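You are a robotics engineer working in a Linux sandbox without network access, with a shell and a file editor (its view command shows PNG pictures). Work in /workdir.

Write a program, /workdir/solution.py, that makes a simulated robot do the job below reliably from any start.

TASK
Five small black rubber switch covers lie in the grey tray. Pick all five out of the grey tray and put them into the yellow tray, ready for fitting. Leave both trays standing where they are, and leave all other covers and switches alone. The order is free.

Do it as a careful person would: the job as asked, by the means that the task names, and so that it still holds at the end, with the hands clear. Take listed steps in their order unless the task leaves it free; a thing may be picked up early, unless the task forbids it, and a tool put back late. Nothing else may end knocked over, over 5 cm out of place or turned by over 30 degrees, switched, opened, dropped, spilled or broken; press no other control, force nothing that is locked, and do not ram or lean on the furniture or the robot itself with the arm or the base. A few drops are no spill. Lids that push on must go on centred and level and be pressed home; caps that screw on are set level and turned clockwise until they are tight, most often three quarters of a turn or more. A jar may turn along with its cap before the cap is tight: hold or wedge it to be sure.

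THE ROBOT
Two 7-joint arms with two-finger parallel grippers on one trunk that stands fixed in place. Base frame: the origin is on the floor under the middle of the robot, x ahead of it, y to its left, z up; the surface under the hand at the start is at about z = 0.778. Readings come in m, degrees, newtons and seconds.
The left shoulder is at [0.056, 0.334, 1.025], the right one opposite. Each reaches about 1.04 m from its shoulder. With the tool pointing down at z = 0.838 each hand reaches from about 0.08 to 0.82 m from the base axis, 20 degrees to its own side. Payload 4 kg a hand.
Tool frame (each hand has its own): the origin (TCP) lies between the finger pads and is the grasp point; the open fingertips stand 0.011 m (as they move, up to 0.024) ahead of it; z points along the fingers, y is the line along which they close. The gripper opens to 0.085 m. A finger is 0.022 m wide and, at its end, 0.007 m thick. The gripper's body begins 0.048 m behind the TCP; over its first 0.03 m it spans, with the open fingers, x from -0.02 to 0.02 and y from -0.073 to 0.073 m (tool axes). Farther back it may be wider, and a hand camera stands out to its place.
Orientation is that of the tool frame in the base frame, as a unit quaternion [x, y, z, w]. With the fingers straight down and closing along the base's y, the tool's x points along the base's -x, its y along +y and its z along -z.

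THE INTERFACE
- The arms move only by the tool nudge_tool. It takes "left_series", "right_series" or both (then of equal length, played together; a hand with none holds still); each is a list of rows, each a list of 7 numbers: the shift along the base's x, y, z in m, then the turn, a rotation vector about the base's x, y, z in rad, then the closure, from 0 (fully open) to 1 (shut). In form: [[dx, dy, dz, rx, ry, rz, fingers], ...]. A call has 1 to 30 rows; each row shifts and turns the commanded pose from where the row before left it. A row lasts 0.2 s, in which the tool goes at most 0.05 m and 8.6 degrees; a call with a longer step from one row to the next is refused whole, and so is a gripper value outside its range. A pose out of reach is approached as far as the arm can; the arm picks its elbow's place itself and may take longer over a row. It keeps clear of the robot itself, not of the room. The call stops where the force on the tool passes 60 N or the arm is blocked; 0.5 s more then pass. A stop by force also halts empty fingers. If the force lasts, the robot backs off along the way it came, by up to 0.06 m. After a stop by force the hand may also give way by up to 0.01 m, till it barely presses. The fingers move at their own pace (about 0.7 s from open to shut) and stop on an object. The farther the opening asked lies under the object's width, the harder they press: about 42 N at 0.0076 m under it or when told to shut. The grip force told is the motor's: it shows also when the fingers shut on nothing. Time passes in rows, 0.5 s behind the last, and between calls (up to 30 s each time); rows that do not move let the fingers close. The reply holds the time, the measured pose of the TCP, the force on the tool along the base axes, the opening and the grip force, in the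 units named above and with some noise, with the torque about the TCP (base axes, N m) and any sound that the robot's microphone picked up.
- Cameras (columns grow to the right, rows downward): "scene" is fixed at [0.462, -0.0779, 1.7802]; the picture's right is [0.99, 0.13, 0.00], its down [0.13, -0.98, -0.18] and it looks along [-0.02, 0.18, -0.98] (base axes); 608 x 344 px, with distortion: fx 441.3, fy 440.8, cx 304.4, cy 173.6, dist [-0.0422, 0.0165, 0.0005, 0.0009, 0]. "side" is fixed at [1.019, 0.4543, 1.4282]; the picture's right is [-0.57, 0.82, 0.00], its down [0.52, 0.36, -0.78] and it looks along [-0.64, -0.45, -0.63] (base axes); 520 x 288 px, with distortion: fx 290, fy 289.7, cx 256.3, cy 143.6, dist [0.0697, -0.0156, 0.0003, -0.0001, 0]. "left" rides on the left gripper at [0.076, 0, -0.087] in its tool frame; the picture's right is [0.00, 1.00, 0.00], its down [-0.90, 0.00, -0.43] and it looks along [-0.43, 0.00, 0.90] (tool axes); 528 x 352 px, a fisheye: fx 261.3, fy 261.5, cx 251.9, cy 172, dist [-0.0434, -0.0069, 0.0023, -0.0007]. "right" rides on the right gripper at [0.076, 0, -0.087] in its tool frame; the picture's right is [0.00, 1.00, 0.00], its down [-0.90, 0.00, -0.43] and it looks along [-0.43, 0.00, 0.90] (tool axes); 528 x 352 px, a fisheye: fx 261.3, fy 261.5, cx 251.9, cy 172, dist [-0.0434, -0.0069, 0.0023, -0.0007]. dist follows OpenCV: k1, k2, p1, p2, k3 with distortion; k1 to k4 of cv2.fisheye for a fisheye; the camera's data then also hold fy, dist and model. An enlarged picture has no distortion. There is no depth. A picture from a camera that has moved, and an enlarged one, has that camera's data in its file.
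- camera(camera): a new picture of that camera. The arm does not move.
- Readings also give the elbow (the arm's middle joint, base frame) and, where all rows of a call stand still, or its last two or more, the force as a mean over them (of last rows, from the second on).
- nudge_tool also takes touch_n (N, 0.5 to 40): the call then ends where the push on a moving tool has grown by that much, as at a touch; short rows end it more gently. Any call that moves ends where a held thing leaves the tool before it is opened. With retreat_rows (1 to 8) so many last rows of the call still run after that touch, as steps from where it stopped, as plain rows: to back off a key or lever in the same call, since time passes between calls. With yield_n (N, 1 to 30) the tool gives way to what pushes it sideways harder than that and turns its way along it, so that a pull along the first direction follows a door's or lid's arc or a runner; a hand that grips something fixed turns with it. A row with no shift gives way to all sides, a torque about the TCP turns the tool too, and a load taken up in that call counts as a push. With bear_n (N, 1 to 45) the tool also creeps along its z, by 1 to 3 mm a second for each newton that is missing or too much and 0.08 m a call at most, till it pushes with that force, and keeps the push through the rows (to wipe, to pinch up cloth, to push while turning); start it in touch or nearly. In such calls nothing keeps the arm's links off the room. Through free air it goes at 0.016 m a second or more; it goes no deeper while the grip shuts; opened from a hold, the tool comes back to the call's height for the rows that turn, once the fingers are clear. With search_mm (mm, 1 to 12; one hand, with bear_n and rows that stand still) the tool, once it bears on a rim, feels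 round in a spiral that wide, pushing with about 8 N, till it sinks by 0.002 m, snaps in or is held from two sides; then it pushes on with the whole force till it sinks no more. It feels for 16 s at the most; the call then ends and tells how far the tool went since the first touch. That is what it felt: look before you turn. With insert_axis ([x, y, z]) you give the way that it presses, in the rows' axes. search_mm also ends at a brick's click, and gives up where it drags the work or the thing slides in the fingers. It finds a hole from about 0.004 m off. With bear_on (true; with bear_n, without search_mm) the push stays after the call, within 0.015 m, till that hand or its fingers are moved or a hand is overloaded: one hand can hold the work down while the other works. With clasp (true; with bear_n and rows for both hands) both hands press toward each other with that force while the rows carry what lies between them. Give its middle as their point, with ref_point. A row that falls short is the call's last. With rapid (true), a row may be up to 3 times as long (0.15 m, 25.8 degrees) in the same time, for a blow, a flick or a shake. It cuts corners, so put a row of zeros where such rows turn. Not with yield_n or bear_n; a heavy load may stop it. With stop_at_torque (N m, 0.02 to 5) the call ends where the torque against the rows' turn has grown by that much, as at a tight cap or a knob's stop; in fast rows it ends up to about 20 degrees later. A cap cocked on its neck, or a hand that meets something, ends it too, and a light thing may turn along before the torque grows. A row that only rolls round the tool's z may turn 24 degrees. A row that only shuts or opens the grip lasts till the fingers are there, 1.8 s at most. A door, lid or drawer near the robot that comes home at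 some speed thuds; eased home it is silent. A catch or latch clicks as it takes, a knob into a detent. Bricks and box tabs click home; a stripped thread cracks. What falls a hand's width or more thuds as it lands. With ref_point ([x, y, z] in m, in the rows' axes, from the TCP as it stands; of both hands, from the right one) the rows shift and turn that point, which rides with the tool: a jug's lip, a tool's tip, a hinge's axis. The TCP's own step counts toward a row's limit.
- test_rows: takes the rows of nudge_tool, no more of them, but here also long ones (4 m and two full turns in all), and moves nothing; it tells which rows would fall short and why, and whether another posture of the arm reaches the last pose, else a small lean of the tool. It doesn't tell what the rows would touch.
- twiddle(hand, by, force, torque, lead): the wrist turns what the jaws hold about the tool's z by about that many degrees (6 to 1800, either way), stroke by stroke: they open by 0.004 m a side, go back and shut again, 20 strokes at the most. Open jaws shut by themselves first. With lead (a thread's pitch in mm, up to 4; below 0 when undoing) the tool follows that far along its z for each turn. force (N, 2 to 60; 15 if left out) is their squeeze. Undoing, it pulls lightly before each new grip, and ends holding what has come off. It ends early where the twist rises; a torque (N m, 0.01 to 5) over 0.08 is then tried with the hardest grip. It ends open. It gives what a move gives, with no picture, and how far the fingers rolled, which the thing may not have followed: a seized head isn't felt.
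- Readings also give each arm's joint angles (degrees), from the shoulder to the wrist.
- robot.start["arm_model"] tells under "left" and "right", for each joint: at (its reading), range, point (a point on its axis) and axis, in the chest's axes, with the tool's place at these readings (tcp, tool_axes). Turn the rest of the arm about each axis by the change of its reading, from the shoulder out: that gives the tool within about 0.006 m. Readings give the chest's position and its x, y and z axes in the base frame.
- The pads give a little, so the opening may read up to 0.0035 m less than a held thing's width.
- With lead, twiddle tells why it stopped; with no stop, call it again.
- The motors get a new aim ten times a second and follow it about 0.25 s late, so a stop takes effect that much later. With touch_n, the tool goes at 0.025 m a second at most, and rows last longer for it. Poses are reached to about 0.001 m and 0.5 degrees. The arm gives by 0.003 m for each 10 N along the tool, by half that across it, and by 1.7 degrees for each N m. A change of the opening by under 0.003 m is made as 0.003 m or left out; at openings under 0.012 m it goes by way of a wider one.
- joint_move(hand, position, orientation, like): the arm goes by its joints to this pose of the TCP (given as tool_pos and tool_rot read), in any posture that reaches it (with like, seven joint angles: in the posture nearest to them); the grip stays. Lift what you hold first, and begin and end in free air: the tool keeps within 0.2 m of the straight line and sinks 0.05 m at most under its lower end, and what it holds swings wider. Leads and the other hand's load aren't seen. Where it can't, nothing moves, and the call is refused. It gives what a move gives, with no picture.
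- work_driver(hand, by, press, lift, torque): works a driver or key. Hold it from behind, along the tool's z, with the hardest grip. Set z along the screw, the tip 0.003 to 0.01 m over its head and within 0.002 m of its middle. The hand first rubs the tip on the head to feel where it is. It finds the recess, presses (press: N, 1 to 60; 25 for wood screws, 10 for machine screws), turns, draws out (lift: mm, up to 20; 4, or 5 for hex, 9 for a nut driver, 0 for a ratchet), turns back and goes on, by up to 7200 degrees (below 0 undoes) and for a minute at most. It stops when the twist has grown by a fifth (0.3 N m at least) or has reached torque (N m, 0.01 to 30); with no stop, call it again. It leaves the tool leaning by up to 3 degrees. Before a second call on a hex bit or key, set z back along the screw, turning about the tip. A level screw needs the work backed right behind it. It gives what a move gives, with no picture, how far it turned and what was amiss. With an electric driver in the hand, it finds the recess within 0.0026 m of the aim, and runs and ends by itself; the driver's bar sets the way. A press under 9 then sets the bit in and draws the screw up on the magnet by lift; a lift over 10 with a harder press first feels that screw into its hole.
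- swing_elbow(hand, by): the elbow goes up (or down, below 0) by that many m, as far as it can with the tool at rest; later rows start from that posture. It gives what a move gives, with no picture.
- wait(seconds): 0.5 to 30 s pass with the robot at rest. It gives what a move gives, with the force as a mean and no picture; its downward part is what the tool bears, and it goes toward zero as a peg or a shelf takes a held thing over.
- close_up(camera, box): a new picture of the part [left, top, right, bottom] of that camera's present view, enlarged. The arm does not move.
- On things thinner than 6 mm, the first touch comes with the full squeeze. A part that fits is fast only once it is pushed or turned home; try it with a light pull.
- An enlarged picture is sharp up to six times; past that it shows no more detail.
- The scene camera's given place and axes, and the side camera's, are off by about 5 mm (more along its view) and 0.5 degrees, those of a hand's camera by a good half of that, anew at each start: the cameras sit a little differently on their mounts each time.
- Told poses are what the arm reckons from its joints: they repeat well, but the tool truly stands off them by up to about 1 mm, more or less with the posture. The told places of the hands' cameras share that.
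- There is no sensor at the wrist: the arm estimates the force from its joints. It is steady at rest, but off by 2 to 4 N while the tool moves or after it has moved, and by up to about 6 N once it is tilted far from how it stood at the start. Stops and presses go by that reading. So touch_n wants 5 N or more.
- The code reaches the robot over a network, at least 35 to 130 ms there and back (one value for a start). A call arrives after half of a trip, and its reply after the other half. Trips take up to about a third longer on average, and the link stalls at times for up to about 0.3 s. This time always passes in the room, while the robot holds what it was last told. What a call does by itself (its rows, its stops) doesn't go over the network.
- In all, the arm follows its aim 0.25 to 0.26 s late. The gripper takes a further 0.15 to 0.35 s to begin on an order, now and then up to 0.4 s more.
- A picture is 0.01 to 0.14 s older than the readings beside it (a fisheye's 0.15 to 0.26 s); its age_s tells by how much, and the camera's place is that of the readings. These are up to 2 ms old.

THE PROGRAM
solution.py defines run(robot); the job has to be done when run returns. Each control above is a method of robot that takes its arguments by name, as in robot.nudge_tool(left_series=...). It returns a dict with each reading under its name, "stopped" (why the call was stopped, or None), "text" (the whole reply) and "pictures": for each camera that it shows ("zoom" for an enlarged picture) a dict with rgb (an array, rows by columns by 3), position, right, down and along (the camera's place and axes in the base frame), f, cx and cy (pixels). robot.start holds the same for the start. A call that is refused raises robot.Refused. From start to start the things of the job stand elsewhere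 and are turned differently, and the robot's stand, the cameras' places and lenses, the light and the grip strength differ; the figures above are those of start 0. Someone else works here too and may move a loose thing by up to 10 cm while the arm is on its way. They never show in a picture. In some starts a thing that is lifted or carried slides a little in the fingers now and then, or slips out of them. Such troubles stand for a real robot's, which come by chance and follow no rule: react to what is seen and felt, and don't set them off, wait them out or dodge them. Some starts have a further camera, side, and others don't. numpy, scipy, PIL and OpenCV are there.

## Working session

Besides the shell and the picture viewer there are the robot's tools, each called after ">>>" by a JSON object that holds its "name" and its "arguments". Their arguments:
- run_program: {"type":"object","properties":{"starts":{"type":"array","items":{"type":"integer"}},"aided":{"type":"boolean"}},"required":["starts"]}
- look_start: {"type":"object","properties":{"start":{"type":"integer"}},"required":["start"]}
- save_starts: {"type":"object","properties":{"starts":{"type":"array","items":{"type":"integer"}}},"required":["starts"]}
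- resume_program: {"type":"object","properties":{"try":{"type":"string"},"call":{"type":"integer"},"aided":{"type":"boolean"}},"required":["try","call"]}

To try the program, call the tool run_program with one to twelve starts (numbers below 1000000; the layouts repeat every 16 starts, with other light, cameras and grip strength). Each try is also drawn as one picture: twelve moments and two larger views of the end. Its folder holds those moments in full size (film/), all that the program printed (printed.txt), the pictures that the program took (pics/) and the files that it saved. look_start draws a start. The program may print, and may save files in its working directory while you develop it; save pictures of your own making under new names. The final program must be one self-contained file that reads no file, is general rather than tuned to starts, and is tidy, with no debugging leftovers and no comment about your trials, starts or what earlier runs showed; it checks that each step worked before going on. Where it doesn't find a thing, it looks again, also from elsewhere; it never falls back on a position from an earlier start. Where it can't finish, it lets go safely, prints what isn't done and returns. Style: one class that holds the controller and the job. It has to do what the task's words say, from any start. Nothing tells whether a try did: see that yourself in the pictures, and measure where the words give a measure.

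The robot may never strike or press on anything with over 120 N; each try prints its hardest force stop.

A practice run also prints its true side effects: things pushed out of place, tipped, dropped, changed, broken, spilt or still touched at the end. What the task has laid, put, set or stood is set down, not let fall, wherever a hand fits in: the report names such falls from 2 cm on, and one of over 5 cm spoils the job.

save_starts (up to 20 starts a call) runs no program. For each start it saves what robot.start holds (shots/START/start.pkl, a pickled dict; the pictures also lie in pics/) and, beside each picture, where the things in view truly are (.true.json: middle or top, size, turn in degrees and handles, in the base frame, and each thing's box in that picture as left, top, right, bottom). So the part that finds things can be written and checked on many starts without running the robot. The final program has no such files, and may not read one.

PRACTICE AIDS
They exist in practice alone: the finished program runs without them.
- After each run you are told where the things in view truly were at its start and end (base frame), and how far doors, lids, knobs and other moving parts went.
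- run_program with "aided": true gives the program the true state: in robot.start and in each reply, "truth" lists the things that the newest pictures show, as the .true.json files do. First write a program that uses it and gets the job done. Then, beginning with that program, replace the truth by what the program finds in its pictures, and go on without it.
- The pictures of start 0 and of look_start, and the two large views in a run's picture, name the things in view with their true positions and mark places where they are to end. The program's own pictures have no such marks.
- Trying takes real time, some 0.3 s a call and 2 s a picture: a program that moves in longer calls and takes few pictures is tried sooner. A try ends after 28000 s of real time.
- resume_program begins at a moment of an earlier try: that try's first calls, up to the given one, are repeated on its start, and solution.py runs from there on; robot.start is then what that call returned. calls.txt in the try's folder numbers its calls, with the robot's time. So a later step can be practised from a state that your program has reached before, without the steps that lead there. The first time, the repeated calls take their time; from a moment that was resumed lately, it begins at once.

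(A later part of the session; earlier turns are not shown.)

View /workdir/dev/t.png

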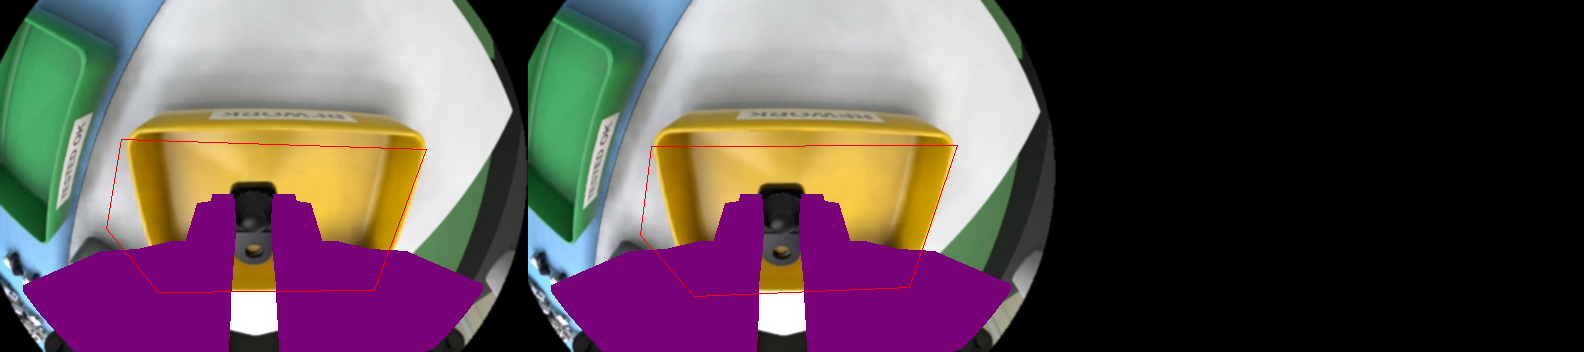

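```bash
cd /workdir && cat dev/job.py
```

```text
# Planning. A grip is given in the frame of its cover, so that it also serves where the cover is put.

def clearance(poses, points, floor, home, trays, things):
    """For each pose, the least gap between the points and the walls and things. home: the tray they are in."""
    xy, z = placed(poses, points[:, :2]), floor + points[:, 2]
    gaps = []
    for tray in trays:
        outside = box_distance(in_frame(tray, xy), TRAY_HALF)
        gaps.append((-outside - TRAY_WALL if tray is home else outside, z - RIM_Z))
    for thing in things:
        local, height = in_frame(thing, xy), z - thing.floor
        gaps.append((box_distance(local, thing.half), height - (PLATE_HEIGHT if thing.upright else TUMBLED_HEIGHT)))
        if thing.upright:
            radius = np.interp(height, [0.004, KNOB_FOOT], [COVER_HALF[1], KNOB_WIDTH / 2])
            gaps.append((distance(local, BOOT_AT) - radius, height - BOOT_HEIGHT))
    return np.min([np.maximum(beside, 3 * above).min(-1) for beside, above in gaps], 0)


def pose_of(thing):
    return np.array([*thing.xy, thing.yaw])


def body_points(cover):
    return at_height(outline(cover.half, 0.004, 0.004)[0], 0.003)


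def grip_tcp(grip):
    """The TCP that puts the tips of the shut fingers at the grip's place and height."""
    return at_height(grip.at, grip.height) - orientation(grip.turn, grip.lean).apply([0, 0, tip_ahead(grip.width)])


def grip_points(grip, opening):
    fingers = finger_points(opening, np.arange(0, 0.05, 0.002)).reshape(-1, 3)
    return grip_tcp(grip) + orientation(grip.turn, grip.lean).apply(fingers)


def grip_options(cover):
    """Ways to take the cover, the best first. Only a deep one, down to the floor, is fit for carrying."""
    length, width = 2 * cover.half
    ways = [((x, 0), 0, width, 0.1 * abs(x - 0.002)) for x in (0.002, -0.004, 0.008, 0.014)]
    ways += [((0, y), 90, length, 0.002 + 0.1 * abs(y)) for y in (0, -0.005, 0.005)]
    ways = [(*way, height) for height in (TIP_GAP, 0.004) for way in ways]
    if cover.upright:
        ways += [(BOOT_AT + aside * unit(turn), turn, KNOB_WIDTH, 0.2 * abs(aside) - 0.001, KNOB_FOOT)
                 for turn in range(0, 180, 30) for aside in (0, -0.004, 0.004)]
    return [SimpleNamespace(cover=cover, at=np.array(at, float), turn=turn, lean=0, width=size, opening=size + play,
                            height=height, deep=height == TIP_GAP, cost=cost + 0.01 * play)
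            for at, turn, size, cost, height in ways for play in (0.014, 0.007, 0.022) if size + play < FULL_OPENING]


class CoverJob:
    def __init__(self, robot):
        self.robot = robot
        self.readings = robot.start
        self.hand = "left"
        self.opening = FULL_OPENING
        self.camera_offset = np.zeros(3)
        self.camera_trust = 0.78
        self.trays = {}
        self.foreign = []   # black things that lay outside the two trays from the beginning
        self.seats = []     # where covers were set down, in the yellow tray's frame
        self.leads = []     # where a cover was last known outside the two trays
        self.misses = []    # where and how a grip has failed
        self.doubts = []    # where a quick check has failed and a full look was taken

    # The arm

    def reading(self, name):
        return np.array(self.readings[f"{self.hand}_{name}"])

    def holding(self):
        return self.opening == 0 and self.reading("gripper_width") > 0.005

    def bearing(self, xy):
        x, y = np.moveaxis(xy[..., :2] - SHOULDERS[self.hand][:2], -1, 0)
        return np.degrees(np.arctan2(y, x))

    def wrist_turn(self, xy, yaw):
        """How far the last joint is from the middle of its range when the tool has this yaw."""
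        return (yaw - self.bearing(xy)) % 360 - 180

    def overreach(self, xy, yaw, lean):
        """How far the arm falls short of holding the tool over this place."""
        wrist = at_height(xy, HOVER_Z) - orientation(yaw, lean).apply([0, 0, WRIST_TO_TCP])
        return np.maximum(distance(wrist, SHOULDERS[self.hand]) - ARM_LENGTH, 0)

    def move(self, tcp=None, yaw=None, lean=None, opening=None, step=0.04, touch=False):
        """Move in a straight line and settle there. False if the arm was stopped or fell short."""
        here, rotation = self.reading("tool_pos"), Rotation.from_quat(self.reading("tool_rot"))
        _, across, along = rotation.as_matrix().T
        present_yaw = np.degrees(np.arctan2(-across[0], across[1]))
        present = np.array([present_yaw, np.degrees(np.arcsin(along[:2] @ unit(present_yaw)))])
        tcp = here if tcp is None else tcp
        goal = present.copy() if yaw is None else np.array([yaw, lean], float)
        for angles, place in ((present, here), (goal, tcp)):
            angles[0] = self.bearing(place) + self.wrist_turn(place, angles[0]) + 180
        self.opening = self.opening if opening is None else opening
        closure = 1 - min(self.opening / FULL_OPENING, 1)

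        count = int(max(distance(tcp, here) / step, distance(goal, present) / 7.5)) + 1
        path = [rotation] + [orientation(*angles) for angles in np.linspace(present, goal, count + 1)[1:]]
        rows = [[*(tcp - here) / count, *(b * a.inv()).as_rotvec(), closure] for a, b in zip(path, path[1:])]
        rows = np.array(rows + 2 * [[0] * 6 + [closure]]).tolist()
        guard = {"touch_n": TOUCH_FORCE} if touch else {}
        for first in range(0, len(rows), 30):
            self.readings = self.robot.nudge_tool(**{f"{self.hand}_series": rows[first:first + 30]}, **guard)
            if self.readings["stopped"]:
                return False
        return distance(self.reading("tool_pos"), tcp) < 0.003

    def move_to_height(self, z, **how):
        return self.move(at_height(self.reading("tool_pos")[:2], z), **how)

    def set_fingers(self, opening):
        self.opening = opening
        row = [0] * 6 + [1 - min(float(opening) / FULL_OPENING, 1)]
        self.readings = self.robot.nudge_tool(**{f"{self.hand}_series": [row] * 3})

    def rise(self):
        if self.reading("tool_pos")[2] < HOVER_Z:
            self.move_to_height(HOVER_Z, step=0.02)

    def unfold(self):
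        """Bring both arms out of the scene camera's view, in the posture that the job is done in."""
        for self.hand, side in (("right", -1), ("left", 1)):
            try:
                self.readings = self.robot.joint_move(
                    hand=self.hand, position=PARKED[self.hand].tolist(),
                    orientation=orientation(180, 0).as_quat().tolist(), like=[-20 * side, 5, 0, 100, 0, 75, 20 * side])
            except self.robot.Refused:
                self.move(PARKED[self.hand])

    def park(self):
        self.rise()
        self.move_to_height(max(self.reading("tool_pos")[2], HOVER_Z + 0.1))
        self.move(PARKED[self.hand], 180, 0, FULL_OPENING)

    # Looking

    def fixed_picture(self, camera):
        return read_picture(self.robot.camera(camera=camera), camera)

    def hand_picture(self, box=None, held=None):
        """The hand camera's picture from its true place, with the fingers and a held cover blanked out."""
        if box is None:
            pic = self.fixed_picture(self.hand)
        else:
            pic = read_picture(self.robot.close_up(camera=self.hand, box=box), "zoom")
        if box is not None and self.opening == FULL_OPENING and self.camera_trust < 0.85:
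            offset, trust = camera_offset(pic)
            if trust > self.camera_trust:
                self.camera_offset, self.camera_trust = offset, trust
        tcp, axes = tool_in_picture(pic)
        pic.position = pic.position + axes @ self.camera_offset
        solids = finger_solids(self.reading("gripper_width"))
        if held is not None:
            corners = grid(*[(-half, half) for half in held.cover.half], (-0.005, BOOT_HEIGHT))
            solids.append(orientation(held.turn, held.lean).inv().apply(corners - grip_tcp(held)))
        blank_out(pic, [tcp + corners @ axes.T for corners in solids])
        return pic

    def look_down(self, xy, yaw=None):
        """A picture from straight above: a close one squared up with yaw or, without yaw, a wide one."""
        outward = self.bearing(xy) + 180
        if yaw is None:
            yaw, lean, height, box = outward, -18, 0.3, None
        else:
            yaw, lean, height, box = outward + (yaw - outward + 45) % 90 - 45, -12, 0.2, [122, 0, 382, 260]
        self.rise()
        self.move(at_height(xy, RIM_Z + height) - orientation(yaw, lean).apply(CAMERA_AT), yaw, lean, FULL_OPENING)
        return self.hand_picture(box)

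    def wide_views(self):
        for camera in ("scene", "side"):
            if camera in self.robot.start["pictures"]:
                self.park()
                yield self.fixed_picture(camera)
        for offset in ([0, 0], [-0.1, 0.25], [-0.1, -0.2]):
            yield self.look_down(WORK_CENTRE + offset)

    def locate(self, colour, pictures=()):
        """Spot a tray anywhere on the bench and make sure of it from above. Gives that last picture."""
        for wide in itertools.chain(pictures, self.wide_views()):
            for guess in spot_trays(wide, colour, WORK_CENTRE, 0.5, 0.55)[:2]:
                pic = self.look_down(guess.xy)
                tray = find_tray(pic, colour, guess)
                if tray:
                    self.trays[colour] = tray
                    return pic
        raise RuntimeError(f"the {colour} tray was not found")

    def survey(self):
        """Choose the hand, find the trays and note what else lies near them."""
        scene = self.fixed_picture("scene")
        rough = [tray.xy for colour in ("grey", "yellow") for tray in spot_trays(scene, colour, WORK_CENTRE, 0.5, 0.55)[:1]]
        self.hand = min(SHOULDERS, key=lambda hand: max((distance(xy, SHOULDERS[hand][:2]) for xy in rough), default=0))
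        for tray in spot_trays(scene, "green", WORK_CENTRE, 0.5, 0.7)[:1]:
            self.trays["green"] = tray
        pictures = [self.locate(colour, [scene]) for colour in ("grey", "yellow")]
        for pic in pictures:
            self.foreign += self.outside_things(pic, 0.22)

    def inspect(self, colour):
        """Measure a tray anew, wherever it stands by now, and list the covers in it."""
        for _ in range(4):
            last = self.trays[colour]
            pic = self.look_down(last.xy, last.yaw)
            tray = find_tray(pic, colour, last)
            if tray is None:
                self.locate(colour)
                continue
            self.trays[colour] = tray
            if distance(tray.xy, last.xy) < 0.015:
                things = find_black_things(pic, tray.xy, 0.11, self.trays.values())
                tray.covers = [thing for thing in things if tray_at(thing.xy, [tray])]
                return tray.covers
        raise RuntimeError(f"the {colour} tray could not be measured")

    def outside_things(self, pic, radius):
        """The black things in a picture from above that lie in neither the grey nor the yellow tray."""
        centre, green = pic.position[:2], self.trays.get("green")
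        if green and distance(green.xy, centre) < 0.25:
            found = find_tray(pic, "green", green, 0.75)
            if found and distance(found.xy, green.xy) < 0.12:
                self.trays["green"] = found
        things = find_black_things(pic, centre, radius, self.trays.values())
        return [thing for thing in things if not tray_at(thing.xy, (self.trays["grey"], self.trays["yellow"]))]

    def strays_near(self, xy):
        """The covers of the job that lie loose round a place, the nearest first, and all black things there."""
        pic = self.look_down(xy, 0 + self.bearing(xy))
        things = self.outside_things(pic, 0.12)
        strays = [thing for thing in things
                  if 0.015 < thing.half[0] < 0.032 and thing.half[1] < 0.018
                  and ring_lightness(pic, lightness(pic), thing.xy, [0.035], BENCH_Z) > -1.0
                  and all(box_distance(in_frame(other, thing.xy), other.half) > 0.012 for other in self.foreign)]
        return sorted(strays, key=lambda stray: distance(stray.xy, xy)), things

    def search(self):
        """Look for a cover that is in neither tray, first where one was lost, then all round."""
        centres = self.leads[::-1] + [self.trays[colour].xy for colour in ("grey", "yellow")]
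        visited = []
        for place in centres[:-2] + [xy + 0.13 * unit(yaw) for xy in centres for yaw in range(0, 360, 60)]:
            if distance(place, 0) < 0.28 or any(distance(place, xy) < 0.06 for xy in visited):
                continue
            visited.append(place)
            strays, things = self.strays_near(place)
            if strays and distance(strays[0].xy, place) > 0.02:
                place = strays[0].xy
                strays, things = self.strays_near(place)
            if strays and distance(strays[0].xy, place) < 0.04:
                self.leads.append(strays[0].xy)
                return strays[:1], things
        return [], []

    def first_doubt(self, xy):
        """A quick check has failed. That calls for a full look, unless one has already found nothing amiss."""
        first = all(distance(xy, earlier) > 0.004 for earlier in self.doubts)
        self.doubts.append(xy)
        return first

    def still_there(self, cover):
        if not cover.upright:
            return True
        pic = self.hand_picture([152, 100, 352, 300])
        fit = fit_cover(pic, lightness(pic), cover.xy, cover.yaw, cover.floor)
        same = fit.score > 0.4 and distance(fit.xy, cover.xy) < 0.004 and abs(fit.yaw - cover.yaw) < 6
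        return same or not self.first_doubt(cover.xy)

    # Choosing what to do

    def gap(self, poses, points, cover, things):
        home = tray_at(cover.xy, self.trays.values())
        return clearance(poses, points, cover.floor, home, self.trays.values(), things)

    def rated_grips(self, cover, things):
        """The grips within the arm's reach, each with its gap to all round it and its merit, the best first."""
        grips = []
        for grip in grip_options(cover):
            xy = from_frame(cover, grip.at)
            if abs(self.wrist_turn(xy, cover.yaw + grip.turn)) > 90:
                grip.turn += 180
            grip.lean = next((lean for lean in LEANS if not self.overreach(xy, cover.yaw + grip.turn, lean)), None)
            if grip.lean is None:
                continue
            if grip.height < KNOB_FOOT:
                grip.height += FINGER_PROFILE[0, 2] * np.sin(np.radians(abs(grip.lean)))
            grip.gap = self.gap(pose_of(cover)[None], grip_points(grip, grip.opening), cover, things)[0]
            missed = sum(distance(place, xy) < 0.008 and abs(width - grip.width) < 0.008 and opening > grip.opening - 0.003
                         for place, width, opening in self.misses)
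            grip.merit = min(grip.gap, 0.006) - grip.cost - 0.0003 * abs(grip.lean) * grip.deep - 0.005 * missed
            grips.append(grip)
        return sorted(grips, key=lambda grip: -grip.merit)

    def open_place(self, grip, things):
        """A pose near by, on a free way, where a deep grip has room. None if there is no such pose."""
        cover = grip.cover
        others = [thing for thing in things if thing is not cover]
        shifts = grid(span(0.07, 0.005), span(0.07, 0.005), [0])
        poses = pose_of(cover) + shifts
        deep = grip_options(cover)[0]
        room = self.gap(poses, np.vstack([grip_points(deep, deep.opening), body_points(cover)]), cover, others)
        merit = np.minimum(room, 0.006) - 0.03 * distance(shifts, 0) - 0.3 * self.overreach(poses[:, :2], 0, 0)
        moving = np.vstack([grip_points(grip, grip.width + RELEASE_PLAY), body_points(cover)])
        for k in np.argsort(-merit)[:60]:
            if room[k] > 0.004 and distance(shifts[k], 0) > 0.004:
                gaps = self.gap(np.linspace(pose_of(cover), poses[k], 9), moving, cover, others)
                if gaps.min() > min(gaps[0], 0.003) - 0.001:
                    return poses[k]
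        return None

    def plan(self, covers, things, may_shift):
        """The next grip, and the pose to draw its cover to if it isn't to be carried off at once."""
        rated = [grips for grips in (self.rated_grips(cover, things) for cover in covers) if grips]
        if not rated:
            raise RuntimeError("a cover lies out of reach")
        every = sorted(itertools.chain(*rated), key=lambda grip: -grip.merit)
        deep = next((grip for grip in every if grip.deep), every[0])
        if deep.deep and deep.merit > GOOD_MERIT:
            return deep, None
        for grip in sorted((grips[0] for grips in rated if may_shift), key=lambda grip: -grip.merit):
            place = self.open_place(grip, things) if grip.gap > -0.002 else None
            if place is not None:
                return grip, place
        return (deep if deep.merit > every[0].merit - 0.005 else every[0]), None

    def free_spots(self, grip):
        """Poses for the held cover in the yellow tray's frame, the best first."""
        tray = self.trays["yellow"]
        places = np.vstack([SLOTS, grid(span(0.06, 0.01), span(0.036, 0.009))])
        spots = np.array([[*xy, yaw] for xy in places for yaw in (90, 270, 0, 180)])
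        poses = np.column_stack([from_frame(tray, spots[:, :2]), tray.yaw + spots[:, 2]])
        points = np.vstack([grip_points(grip, grip.width + RELEASE_PLAY), body_points(grip.cover)])
        others = [cover for cover in tray.covers if cover is not grip.cover]
        room = clearance(poses, points, TRAY_FLOOR_Z, tray, [tray], others)
        turn = np.abs(self.wrist_turn(poses[:, :2], poses[:, 2] + grip.turn))
        rank = np.minimum(np.arange(len(spots)) // 4, 2 * len(SLOTS))
        slot = (rank < len(SLOTS)) & (spots[:, 2] % 180 == 90)
        merit = np.minimum(room, 0.003) + slot * (0.0025 - 0.0002 * rank) - 1e-6 * turn - (turn > 140)
        return spots[np.argsort(-merit)]

    # Handling a cover

    def tool_pose(self, grip, pose, z):
        """Where the tool is when the cover has this pose and its underside is at z."""
        offset = grip_tcp(grip)
        return at_height(pose[:2] + turned(offset[:2], pose[2]), z + offset[2]), pose[2] + grip.turn, grip.lean

    def take(self, grip):
        cover = grip.cover
        tcp, yaw, lean = self.tool_pose(grip, pose_of(cover), cover.floor)
        arrived = self.move(at_height(tcp[:2], HOVER_Z), yaw, lean, grip.opening)
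        if arrived and not self.still_there(cover):
            return False
        if arrived and self.move(tcp, yaw, lean, step=0.005, touch=True):
            self.set_fingers(0)
            if self.holding() and self.reading("gripper_width") < grip.width + 0.004:
                return True
            self.set_fingers(grip.opening)
        self.misses.append((from_frame(cover, grip.at), grip.width, grip.opening))
        return False

    def carry(self, grip, pose, z, step=0.03, touch=False):
        """Move the held cover. False if it was lost, or met something on the way."""
        tcp, yaw, lean = self.tool_pose(grip, pose, z)
        for _ in range(2):
            arrived = self.move(tcp, yaw, lean, step=step, touch=touch)
            if not self.holding():
                self.leads.append(self.reading("tool_pos")[:2])
                return False
            if arrived or touch:
                return arrived
        raise RuntimeError("the arm was held up with a cover in its hand")

    def set_down(self, grip, pose, floor):
        """Lower the held cover on to the floor and let go. False if it was lost or met something higher."""
        if not self.carry(grip, pose, floor + 0.009, step=0.005, touch=True):
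            return False
        self.move(*self.tool_pose(grip, pose, floor), step=0.002, touch=True)
        self.set_fingers(grip.width + RELEASE_PLAY)
        return True

    def shift(self, grip, place):
        """Draw the cover to another place, a hair above the floor."""
        cover = grip.cover
        if (self.carry(grip, pose_of(cover), cover.floor + 0.003, step=0.005, touch=True)
                and self.carry(grip, place, cover.floor + 0.003, step=0.005, touch=True)):
            self.carry(grip, place, cover.floor + 0.0005, step=0.002, touch=True)
        self.set_fingers(grip.width + RELEASE_PLAY)

    def yellow_tray_stands(self, grip):
        """Check, with the cover in hand above it, that the tray is where it was measured."""
        last = self.trays["yellow"]
        tray = find_tray(self.hand_picture(held=grip), "yellow", last, 0.6)
        same = tray and distance(tray.xy, last.xy) < 0.01 and abs(tray.yaw - last.yaw) < 6
        return same or not self.first_doubt(last.xy)

    def deliver(self, grip):
        """Carry the held cover just over the rims into the yellow tray, or else back to where it lay."""
        origin, tray = pose_of(grip.cover), self.trays["yellow"]
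        if not self.carry(grip, origin, CARRY_Z, step=0.015):
            return False
        blocked = []
        for _ in range(3):
            spot = next(s for s in self.free_spots(grip) if all(distance(s[:2], xy) > 0.02 for xy in blocked))
            entry, place = (np.array([*from_frame(tray, share * spot[:2]), tray.yaw + spot[2]]) for share in (0.4, 1))
            if not self.carry(grip, entry, CARRY_Z):
                return False
            if not self.yellow_tray_stands(grip):
                break
            if (self.carry(grip, place, TRAY_FLOOR_Z + TUMBLED_HEIGHT + 0.002, step=0.005, touch=True)
                    and self.set_down(grip, place, TRAY_FLOOR_Z)):
                return True
            if not self.holding():
                return False
            blocked.append(spot[:2])
            self.move_to_height(self.tool_pose(grip, place, CARRY_Z)[0][2], step=0.015)
        if self.carry(grip, origin, CARRY_Z) and not self.set_down(grip, origin, grip.cover.floor):
            self.set_fingers(grip.width + RELEASE_PLAY)
        return False

    # The job

    def next_step(self, may_shift):
        """Plan for a cover that fell into the yellow tray, one in the grey tray or one lost on the way."""
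        yellow = self.trays["yellow"]
        fallen = [cover for cover in yellow.covers
                  if all(distance(in_frame(yellow, cover.xy), seat) > 0.012 for seat in self.seats)]
        if fallen:
            grip, place = self.plan(fallen, yellow.covers, may_shift)
            if grip.merit > 0:
                return grip, place
        covers = things = self.inspect("grey")
        if not covers and len(self.inspect("yellow")) < COVER_COUNT:
            covers, things = self.search()
        return self.plan(covers, things, may_shift) if covers else (None, None)

    def work(self):
        self.unfold()
        self.survey()
        self.inspect("grey")
        self.inspect("yellow")
        shifts = 0
        for _ in range(MAX_ROUNDS):
            grip, place = self.next_step(may_shift=shifts < 3)
            if grip is None:
                return
            in_yellow = tray_at(grip.cover.xy, [self.trays["yellow"]]) is not None
            taken, seated = self.take(grip), False
            if taken and place is not None:
                self.shift(grip, place)
                shifts += 1
            elif taken:
                seated, shifts = self.deliver(grip), 0
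            if in_yellow or (taken and place is None):
                covers = self.inspect("yellow")
                if seated:
                    self.seats = [in_frame(self.trays["yellow"], cover.xy) for cover in covers]
        raise RuntimeError("too many attempts have failed")

    def finish(self):
        """Set down whatever is still held, and take the hand away."""
        if self.holding():
            self.move_to_height(BENCH_Z + tip_ahead(COVER_HALF[1] * 2), step=0.003, touch=True)
            self.set_fingers(self.reading("gripper_width") + RELEASE_PLAY)
        self.park()

    def run(self):
        try:
            self.work()
        except (RuntimeError, self.robot.Refused) as error:
            print(f"Stopped: {error}.")
        self.finish()
        placed_count = len(self.trays["yellow"].covers) if "yellow" in self.trays else 0
        if placed_count < COVER_COUNT:
            print(f"Not done: only {placed_count} of {COVER_COUNT} covers were seen in the yellow tray.")
        else:
            print(f"Done: all {COVER_COUNT} covers lie in the yellow tray.")


def run(robot):
    CoverJob(robot).run()
```

```bash
cd /workdir && cat dev/vision.py
```

```text
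"""Moves the five rubber covers from the grey tray into the yellow tray.

The trays are spotted with the fixed cameras and measured, like the covers, with a hand camera.
A cover is carried by its plate, with the fingertips just off the floor; one that lies too near a
wall for that is first drawn into the open by its boot. Lengths are in metres, angles in degrees.
"""
import itertools
from types import SimpleNamespace

import cv2
import numpy as np
from scipy.spatial.transform import Rotation

COVER_COUNT = 5
BENCH_Z = 0.778
TRAY_FLOOR_Z = 0.782
RIM_Z = 0.823
TRAY_HALF = np.array([0.085, 0.060])
TRAY_WALL = 0.003
TRAY_CORNER = 0.012

# A cover's own x runs from the boot to the round end with the screw hole.
COVER_HALF = np.array([0.025, 0.011])
COVER_CORNERS = (0.011, 0.004)
PLATE_HEIGHT = 0.007
BOOT_AT = np.array([-0.014, 0.0])
BOOT_HEIGHT = 0.020
KNOB_FOOT = 0.014
KNOB_WIDTH = 0.010
TUMBLED_HEIGHT = 0.025

FULL_OPENING = 0.085
CAMERA_AT = np.array([0.0763, 0.0, -0.0867])
CAMERA_AXES = np.array([[0.0, 1.0, 0.0], [-0.9026, 0.0, -0.4304], [-0.4304, 0.0, 0.9026]])
# Distance behind the fingertip, the finger's thickness there and half its width.
FINGER_PROFILE = np.array([[0.000, 0.0075, 0.011], [0.006, 0.0075, 0.011], [0.008, 0.014, 0.011],
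                           [0.036, 0.014, 0.011], [0.040, 0.018, 0.0145], [0.046, 0.030, 0.0145],
                           [0.055, 0.040, 0.020], [0.080, 0.065, 0.020]])
SHOULDERS = {"left": np.array([0.06, 0.33, 1.025]), "right": np.array([0.06, -0.33, 1.025])}
PARKED = {"left": np.array([0.35, 0.45, 1.1]), "right": np.array([0.35, -0.45, 1.1])}
ARM_LENGTH = 0.722
WRIST_TO_TCP = 0.3095
WORK_CENTRE = np.array([0.55, 0.0])

HOVER_Z = RIM_Z + 0.038
CARRY_Z = RIM_Z + 0.008
TOUCH_FORCE = 6
TIP_GAP = 0.0012
RELEASE_PLAY = 0.007
LEANS = (0, -3, 3, -6, 6, -9, 9, -12, 12, -16, 16, -20, 20)
GOOD_MERIT = 0.0035
MAX_ROUNDS = 40
# Two staggered rows across the yellow tray leave room for the fingers beside each cover.
SLOTS = np.array([[-0.042, 0.027], [0.042, 0.027], [0.0, 0.027], [-0.021, -0.027], [0.021, -0.027]])


# Geometry

def unit(yaw):
    angle = np.radians(yaw)
    return np.stack([np.cos(angle), np.sin(angle)], -1)


def turned(xy, yaw):
    c, s = np.cos(np.radians(yaw)), np.sin(np.radians(yaw))
    return np.stack([c * xy[..., 0] - s * xy[..., 1], s * xy[..., 0] + c * xy[..., 1]], -1)


def in_frame(thing, xy):
    return turned(xy - thing.xy, -thing.yaw)


def from_frame(thing, xy):
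    return thing.xy + turned(xy, thing.yaw)


def placed(poses, points):
    """Points of a thing's own frame at each of the poses (x, y, yaw): an array (poses, points, 2)."""
    return poses[:, None, :2] + turned(points[None], poses[:, None, 2])


def at_height(xy, z):
    return np.concatenate([xy, np.broadcast_to(z, xy.shape[:-1])[..., None]], -1)


def distance(a, b):
    return np.linalg.norm(a - b, axis=-1)


def grid(*axes):
    return np.array(list(itertools.product(*axes)), float)


def span(limit, step):
    return np.arange(-round(limit / step), round(limit / step) + 1) * step


def ramp(value, low, high):
    return np.clip((value - low) / (high - low), 0, 1)


def box_distance(xy, half):
    """Signed distance from a rectangle, below zero inside."""
    excess = np.abs(xy) - half
    return np.linalg.norm(np.maximum(excess, 0), axis=-1) + np.minimum(excess.max(-1), 0)


def outline(half, radius, spacing):
    """Points and outward normals round a rectangle; radius: of the corners at +x and at -x."""
    points, normals = [], []
    radii = np.broadcast_to(radius, 2)[[0, 1, 1, 0]]
    centres = np.array([[1, 1], [-1, 1], [-1, -1], [1, -1]]) * (half - radii[:, None])
    for k in range(4):
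        count = max(1, round(radii[k] * np.pi / 2 / spacing))
        arc = unit(90 * (k + (np.arange(count) + 0.5) / count))
        side, following = unit(90.0 * (k + 1)), (k + 1) % 4
        a, b = centres[k] + radii[k] * side, centres[following] + radii[following] * side
        count = round(distance(a, b) / spacing)
        share = (np.arange(count)[:, None] + 0.5) / max(count, 1)
        points += [centres[k] + radii[k] * arc, a + share * (b - a)]
        normals += [arc, np.tile(side, (count, 1))]
    return np.vstack(points), np.vstack(normals)


def orientation(yaw, lean):
    """Fingers down and closing across yaw; lean swings their tips toward yaw."""
    return Rotation.from_euler("ZY", [yaw, 180 - lean], degrees=True)


def tip_ahead(opening):
    """How far the fingertips stand ahead of the TCP: they swing forward as they shut."""
    return np.sqrt(0.0575 ** 2 - (opening / 2 - 0.0056) ** 2) - 0.0332


def finger_points(opening, behind):
    """Cross-sections of the fingers, so far behind their tips: an array (2, sections, points, 3) in the tool frame."""
    x, y = np.array([(x, y) for x in span(1, 0.5) for y in (0, 0.5, 1) if abs(x) == 1 or y != 0.5]).T
    thickness, half_width = (np.interp(behind, FINGER_PROFILE[:, 0], size)[:, None] for size in FINGER_PROFILE.T[1:])
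    finger = at_height(np.stack([x * half_width, opening / 2 + y * thickness], -1), tip_ahead(opening) - behind[:, None])
    return np.stack([finger, finger * [1, -1, 1]])


def finger_solids(opening):
    sections = finger_points(opening, FINGER_PROFILE[:, 0])
    return [np.vstack(pair) for finger in sections for pair in zip(finger, finger[1:])]


def tray_at(xy, trays):
    return next((tray for tray in trays if box_distance(in_frame(tray, xy), TRAY_HALF) < 0), None)


# Pictures

def read_picture(reply, camera):
    """A picture with its camera's data, balanced so that the pale bench is white."""
    shot = reply["pictures"][camera]
    rgb = cv2.GaussianBlur(shot["rgb"].astype(np.float32), (0, 0), 0.7)
    paleness = rgb.min(2)
    rgb /= np.maximum(np.median(rgb[paleness >= np.percentile(paleness, 88)], 0), 1.0)
    return SimpleNamespace(
        rgb=rgb, position=np.array(shot["position"], float),
        axes=np.array([shot["right"], shot["down"], shot["along"]], float),
        focal=np.array([shot["f"], shot.get("fy", shot["f"])]), centre=np.array([shot["cx"], shot["cy"]]),
        model=shot.get("model"), dist=shot.get("dist"))


def project(pic, points):
    local = (points - pic.position) @ pic.axes.T
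    xy = local[..., :2] / np.maximum(local[..., 2:], 1e-3)
    r2 = (xy ** 2).sum(-1, keepdims=True)
    if pic.model == "fisheye":
        r = np.sqrt(r2) + 1e-9
        theta = np.arctan(r)
        xy = xy * theta * np.polyval([*pic.dist[::-1], 1], theta ** 2) / r
    elif pic.dist is not None:
        xy = xy * np.polyval([pic.dist[4], pic.dist[1], pic.dist[0], 1], np.minimum(r2, 2))
    return np.clip(xy * pic.focal + pic.centre, -1e4, 1e4).astype(np.float32)


def sample(pic, image, points):
    """The image at an array (n, m, 3) of points; NaN where it doesn't show them."""
    return cv2.remap(image, project(pic, points), None, cv2.INTER_LINEAR,
                     borderMode=cv2.BORDER_CONSTANT, borderValue=(np.nan,) * 4)


def blank_out(pic, solids):
    """Hide convex solids, each given by its corners."""
    mask = np.zeros(pic.rgb.shape[:2], np.uint8)
    for corners in solids:
        cv2.fillConvexPoly(mask, cv2.convexHull(project(pic, corners).astype(np.int32)), 1)
    pic.rgb[cv2.dilate(mask, np.ones((round(0.025 * pic.focal[0]) | 1,) * 2, np.uint8)) > 0] = np.nan


def plan_cells(centre, radius, cell):
    return np.stack(np.meshgrid(span(radius, cell), span(radius, cell)), -1) + centre


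def lightness(pic):
    """Log of the brightest channel: near 0 on the bench and below -1.5 on black rubber."""
    return np.log(pic.rgb.max(-1) + 0.05)


def colour_likeness(pic, colour):
    red, green, blue = np.moveaxis(pic.rgb, -1, 0)
    top = pic.rgb.max(-1) + 0.03
    if colour == "yellow":
        return ramp((green - blue) / top, 0.1, 0.45) * ramp((red - green) / top, -0.1, 0.05)
    if colour == "green":
        return ramp((green - np.maximum(red, blue)) / top, 0.05, 0.5)
    return ramp(np.ptp(pic.rgb, axis=-1) / top, 0.4, 0.2) * ramp(top, 0.85, 0.65)


def edge_contrast(pic, image, points, normals, reach):
    return sample(pic, image, points + reach * normals) - sample(pic, image, points - reach * normals)


def silhouette_contrast(pic, image, poses, shape, foot, top, reach):
    """Contrast across a standing shape's silhouette, which runs along its foot where it faces the camera."""
    xy, outward = placed(poses, shape[0]), turned(shape[1][None], poses[:, None, 2])
    facing = ((pic.position[:2] - xy) * outward).sum(-1) > 0
    return edge_contrast(pic, image, at_height(xy, np.where(facing, foot, top)), at_height(outward, 0.0), reach)


def edge_score(contrast, scale):
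    return np.nan_to_num(contrast / np.hypot(contrast, scale)).mean(-1)


def climb(score, start, step, levels):
    """Pattern search. score(candidates, size) is told how coarse the search still is."""
    moves = grid(*[(0, -s, s) for s in step])
    best = np.array(start, float)
    for size in 0.5 ** np.arange(levels):
        for _ in range(8):
            values = score(best + size * moves, size)
            winner = int(np.argmax(values))
            best = best + size * moves[winner]
            if winner == 0:
                break
    return best, values[winner]


def match_outline(plan, cell, shape, scale):
    """For each cell of a plan view: how well a dark shape centred there fits, and at which yaw."""
    points, normals = shape
    slopes = np.nan_to_num(np.gradient(plan))[::-1]
    slopes = (slopes / np.sqrt((slopes ** 2).sum(0) + scale ** 2)).astype(np.float32)
    size = int(distance(points, 0).max() / cell) + 2
    yaws = np.arange(0.0, 180.0, 5.0)
    scores = np.zeros((len(yaws), *plan.shape), np.float32)
    for score, yaw in zip(scores, yaws):
        columns, rows = (np.round(turned(points, yaw) / cell).astype(int) + size).T
        for slope, weights in zip(slopes, turned(normals, yaw).T):
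            kernel = np.zeros((2 * size + 1,) * 2, np.float32)
            np.add.at(kernel, (rows, columns), weights / len(points))
            score += cv2.filter2D(slope, -1, kernel, borderType=cv2.BORDER_CONSTANT)
    return scores.max(0), yaws[scores.argmax(0)]


def peaks(score, yaws, cells, least, apart):
    """Rough poses at the summits of a score map, the best first."""
    found = []
    while score.max() > least:
        at = np.unravel_index(score.argmax(), score.shape)
        found.append(SimpleNamespace(xy=cells[at], yaw=yaws[at]))
        score = np.where(distance(cells, cells[at]) < apart, 0, score)
    return found


def tool_in_picture(pic):
    axes = pic.axes.T @ CAMERA_AXES
    return pic.position - axes @ CAMERA_AT, axes


def camera_offset(pic):
    """How far the hand camera sits off its told place (tool axes), from the edges of the open fingers."""
    edges = [((0.011, 0.007, -0.005), (0.011, 0.007, -0.010), (0, 1, 0), 4),
             ((0.0103, 0.001, -0.0018), (0.0103, 0.0065, -0.0018), (0.83, 0, 0.55), 12),
             ((0.006, 0, 0), (-0.006, 0, 0), (0, -1, 0), 10),
             ((-0.011, 0, -0.007), (-0.011, 0, -0.025), (0, -1, 0), 10)]
    points = np.vstack([np.linspace(a, b, n) for a, b, _, n in edges]) + [0, 0.0426, 0.011]
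    normals = np.vstack([np.tile(normal, (n, 1)) for _, _, normal, n in edges])
    points, normals = (np.vstack([one, one * [1, -1, 1]]) for one in (points, normals))
    tcp, axes = tool_in_picture(pic)
    image = pic.rgb.max(-1)

    def contrast(offsets, reach):
        return edge_contrast(pic, image, tcp + (points - offsets[:, None]) @ axes.T, normals @ axes.T, reach)

    trials = grid(*[span(0.012, 0.0015)] * 3)
    start = trials[np.argmax(edge_score(contrast(trials, 0.0013), 0.2))]
    offset, _ = climb(lambda o, size: edge_score(contrast(o, max(0.001 * size, 0.0003)), 0.4), start, [0.001] * 3, 5)
    return offset, np.mean(contrast(offset[None], 0.0006) > 0.12)


# Finding trays

def tray_image(pic, colour):
    """An image in which the tray is darker than what lies round it."""
    return lightness(pic) if colour == "grey" else -colour_likeness(pic, colour)


def spot_trays(pic, colour, centre, radius, least):
    """Rough poses of what has a tray's outline, that colour inside and bright bench round it."""
    cell = 0.004
    cells = plan_cells(centre, radius, cell)
    points = at_height(cells, RIM_Z)
    blur = cell * pic.focal[0] / abs(pic.position[2] - RIM_Z) / 2
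    plan = sample(pic, cv2.GaussianBlur(tray_image(pic, colour), (0, 0), blur), points)
    score, yaws = match_outline(plan, cell, outline(TRAY_HALF - 0.001, TRAY_CORNER, cell), 0.06)
    like, bench = (np.nan_to_num(sample(pic, image, points), nan=0.5)
                   for image in (colour_likeness(pic, colour), ramp(pic.rgb.max(-1), 0.4, 0.7)))
    ring = np.abs(distance(plan_cells(0, 0.12, cell), 0) - 0.11) < 0.01
    score *= ramp(cv2.blur(like, (20, 20)), 0.1, 0.55) * ramp(cv2.filter2D(bench, -1, ring / ring.sum()), 0, 0.7)
    return peaks(score, yaws, cells, least, 0.1)


def fit_tray(pic, colour, guess):
    """The tray's pose from the edge of its rim. Of the grey rim only the inner edge stands out."""
    image = tray_image(pic, colour)
    inset, foot = (TRAY_WALL, RIM_Z) if colour == "grey" else (0.0, BENCH_Z)
    shape = outline(TRAY_HALF - inset, TRAY_CORNER - inset, 0.004)

    def contrast(poses, reach):
        return silhouette_contrast(pic, image, poses, shape, foot, RIM_Z, reach)

    trials = [*guess.xy, guess.yaw] + grid(span(0.009, 0.0015), span(0.009, 0.0015), span(6, 1.5))
    start = trials[np.argmax(edge_score(contrast(trials, 0.0015), 0.15))]
    pose, score = climb(lambda p, size: edge_score(contrast(p, 0.001), 0.25), start, [0.001, 0.001, 0.7], 3)
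    edge = contrast(pose[None], 0.0012)
    return SimpleNamespace(xy=pose[:2], yaw=pose[2], score=score, covers=[],
                           share=np.mean(edge > 0.07) / max(np.isfinite(edge).mean(), 0.4))


def find_tray(pic, colour, last, share=0.88):
    """The tray at or near its last known pose; None unless that share of the edge in view is borne out."""
    guesses = [last] + spot_trays(pic, colour, last.xy, 0.25, 0.2)[:2]
    tray = max((fit_tray(pic, colour, guess) for guess in guesses), key=lambda fit: fit.score)
    tray.yaw = last.yaw + (tray.yaw - last.yaw + 90) % 180 - 90
    return tray if tray.share > share else None


# Finding covers

def ring_lightness(pic, image, centre, radii, z):
    values = sample(pic, image, at_height(centre + np.multiply.outer(radii, unit(np.arange(0, 360, 15))), z))
    return np.median(np.nan_to_num(values))


def fit_cover(pic, image, xy, yaw, floor):
    """A cover that stands on its plate, fitted to the edges near a rough pose."""
    shape = outline(COVER_HALF, COVER_CORNERS, 0.002)
    top = floor + np.where(shape[0][:, 0] > 0, PLATE_HEIGHT, PLATE_HEIGHT / 2)

    def score(poses, size):
        reach = max(0.0015 * size, 0.0007)
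        return edge_score(silhouette_contrast(pic, image, poses, shape, floor + 0.001, top, reach), 0.3)

    pose, value = climb(score, [*xy, yaw], [0.001, 0.001, 3.0], 4)
    return SimpleNamespace(xy=pose[:2], yaw=pose[2], half=COVER_HALF, floor=floor, upright=True, score=value)


def floor_at(xy, trays):
    return TRAY_FLOOR_Z if tray_at(xy, trays) else BENCH_Z


def upright_covers(pic, cells, cell, trays):
    image = lightness(pic)
    plan = sample(pic, image, at_height(cells, TRAY_FLOOR_Z + 0.004))
    score, yaws = match_outline(plan, cell, outline(COVER_HALF, 0.007, 2 * cell), 0.06)
    fits = []
    for guess in peaks(score, yaws, cells, 0.45, 0.015):
        floor = floor_at(guess.xy, trays)
        ends = np.array([ring_lightness(pic, image, from_frame(guess, end * BOOT_AT), [0.0065, 0.008], floor + 0.008)
                         for end in (1, -1)])
        if ends.min() < -1.35:
            # The boot's end is the squarer and the darker one.
            ways = [fit_cover(pic, image, guess.xy, guess.yaw + turn, floor) for turn in (0, 180)]
            fits.append(ways[np.argmax([way.score for way in ways] - 0.3 * ends)])
    covers = []
    for cover in sorted(fits, key=lambda fit: -fit.score):
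        spine = from_frame(cover, np.outer(span(0.018, 0.006), [1, 0]))
        if cover.score > 0.55 and all(box_distance(in_frame(o, spine), o.half).min() > 0.002 for o in covers):
            covers.append(cover)
    return covers


def dark_patches(pic, cells, cell, trays, known):
    """Black things other than the known covers, such as a cover that has tumbled."""
    z = TRAY_FLOOR_Z + 0.008
    plan = np.nan_to_num(sample(pic, lightness(pic), at_height(cells, z)))
    # The shade along a wall is longer than any cover, so it stays in the background.
    line = np.ones((1, round(0.065 / cell)), np.uint8)
    background = np.minimum(*[cv2.morphologyEx(plan, cv2.MORPH_CLOSE, kernel) for kernel in (line, line.T)])
    dark = (plan < background - 0.25) & (plan < -1.0)
    at_rim = pic.position[:2] + (cells - pic.position[:2]) * (pic.position[2] - RIM_Z) / (pic.position[2] - z)
    for tray in trays:
        low, high = (box_distance(in_frame(tray, xy), TRAY_HALF) for xy in (cells, at_rim))
        dark &= (np.maximum(low, high) < -TRAY_WALL) | (np.minimum(low, high) > 0)
    for cover in known:
        dark &= box_distance(in_frame(cover, cells), cover.half) > 0.002
    disc = cv2.getStructuringElement(cv2.MORPH_ELLIPSE, (round(0.005 / cell),) * 2)
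    dark = cv2.morphologyEx(cv2.morphologyEx(dark.astype(np.uint8), cv2.MORPH_OPEN, disc), cv2.MORPH_CLOSE, disc)
    count, labels = cv2.connectedComponents(dark)
    patches = []
    for patch in (labels == label for label in range(1, count)):
        if (patch & (plan < -1.45) & (plan < background - 0.4)).sum() * cell ** 2 > 1e-4:
            xy, size, yaw = cv2.minAreaRect(cells[patch].astype(np.float32))
            patches.append(SimpleNamespace(xy=np.array(xy), yaw=yaw + 90 * (size[1] > size[0]), upright=False,
                                           half=np.sort(size)[::-1] / 2, floor=floor_at(np.array(xy), trays)))
    return patches


def find_black_things(pic, centre, radius, trays):
    cell = 0.001
    nearest = min(trays, key=lambda tray: box_distance(in_frame(tray, centre), TRAY_HALF))
    covers = upright_covers(pic, plan_cells(centre, radius, cell), cell, trays)
    along_walls = centre + turned(plan_cells(0, radius, cell), nearest.yaw)
    return covers + dark_patches(pic, along_walls, cell, trays, covers)
```

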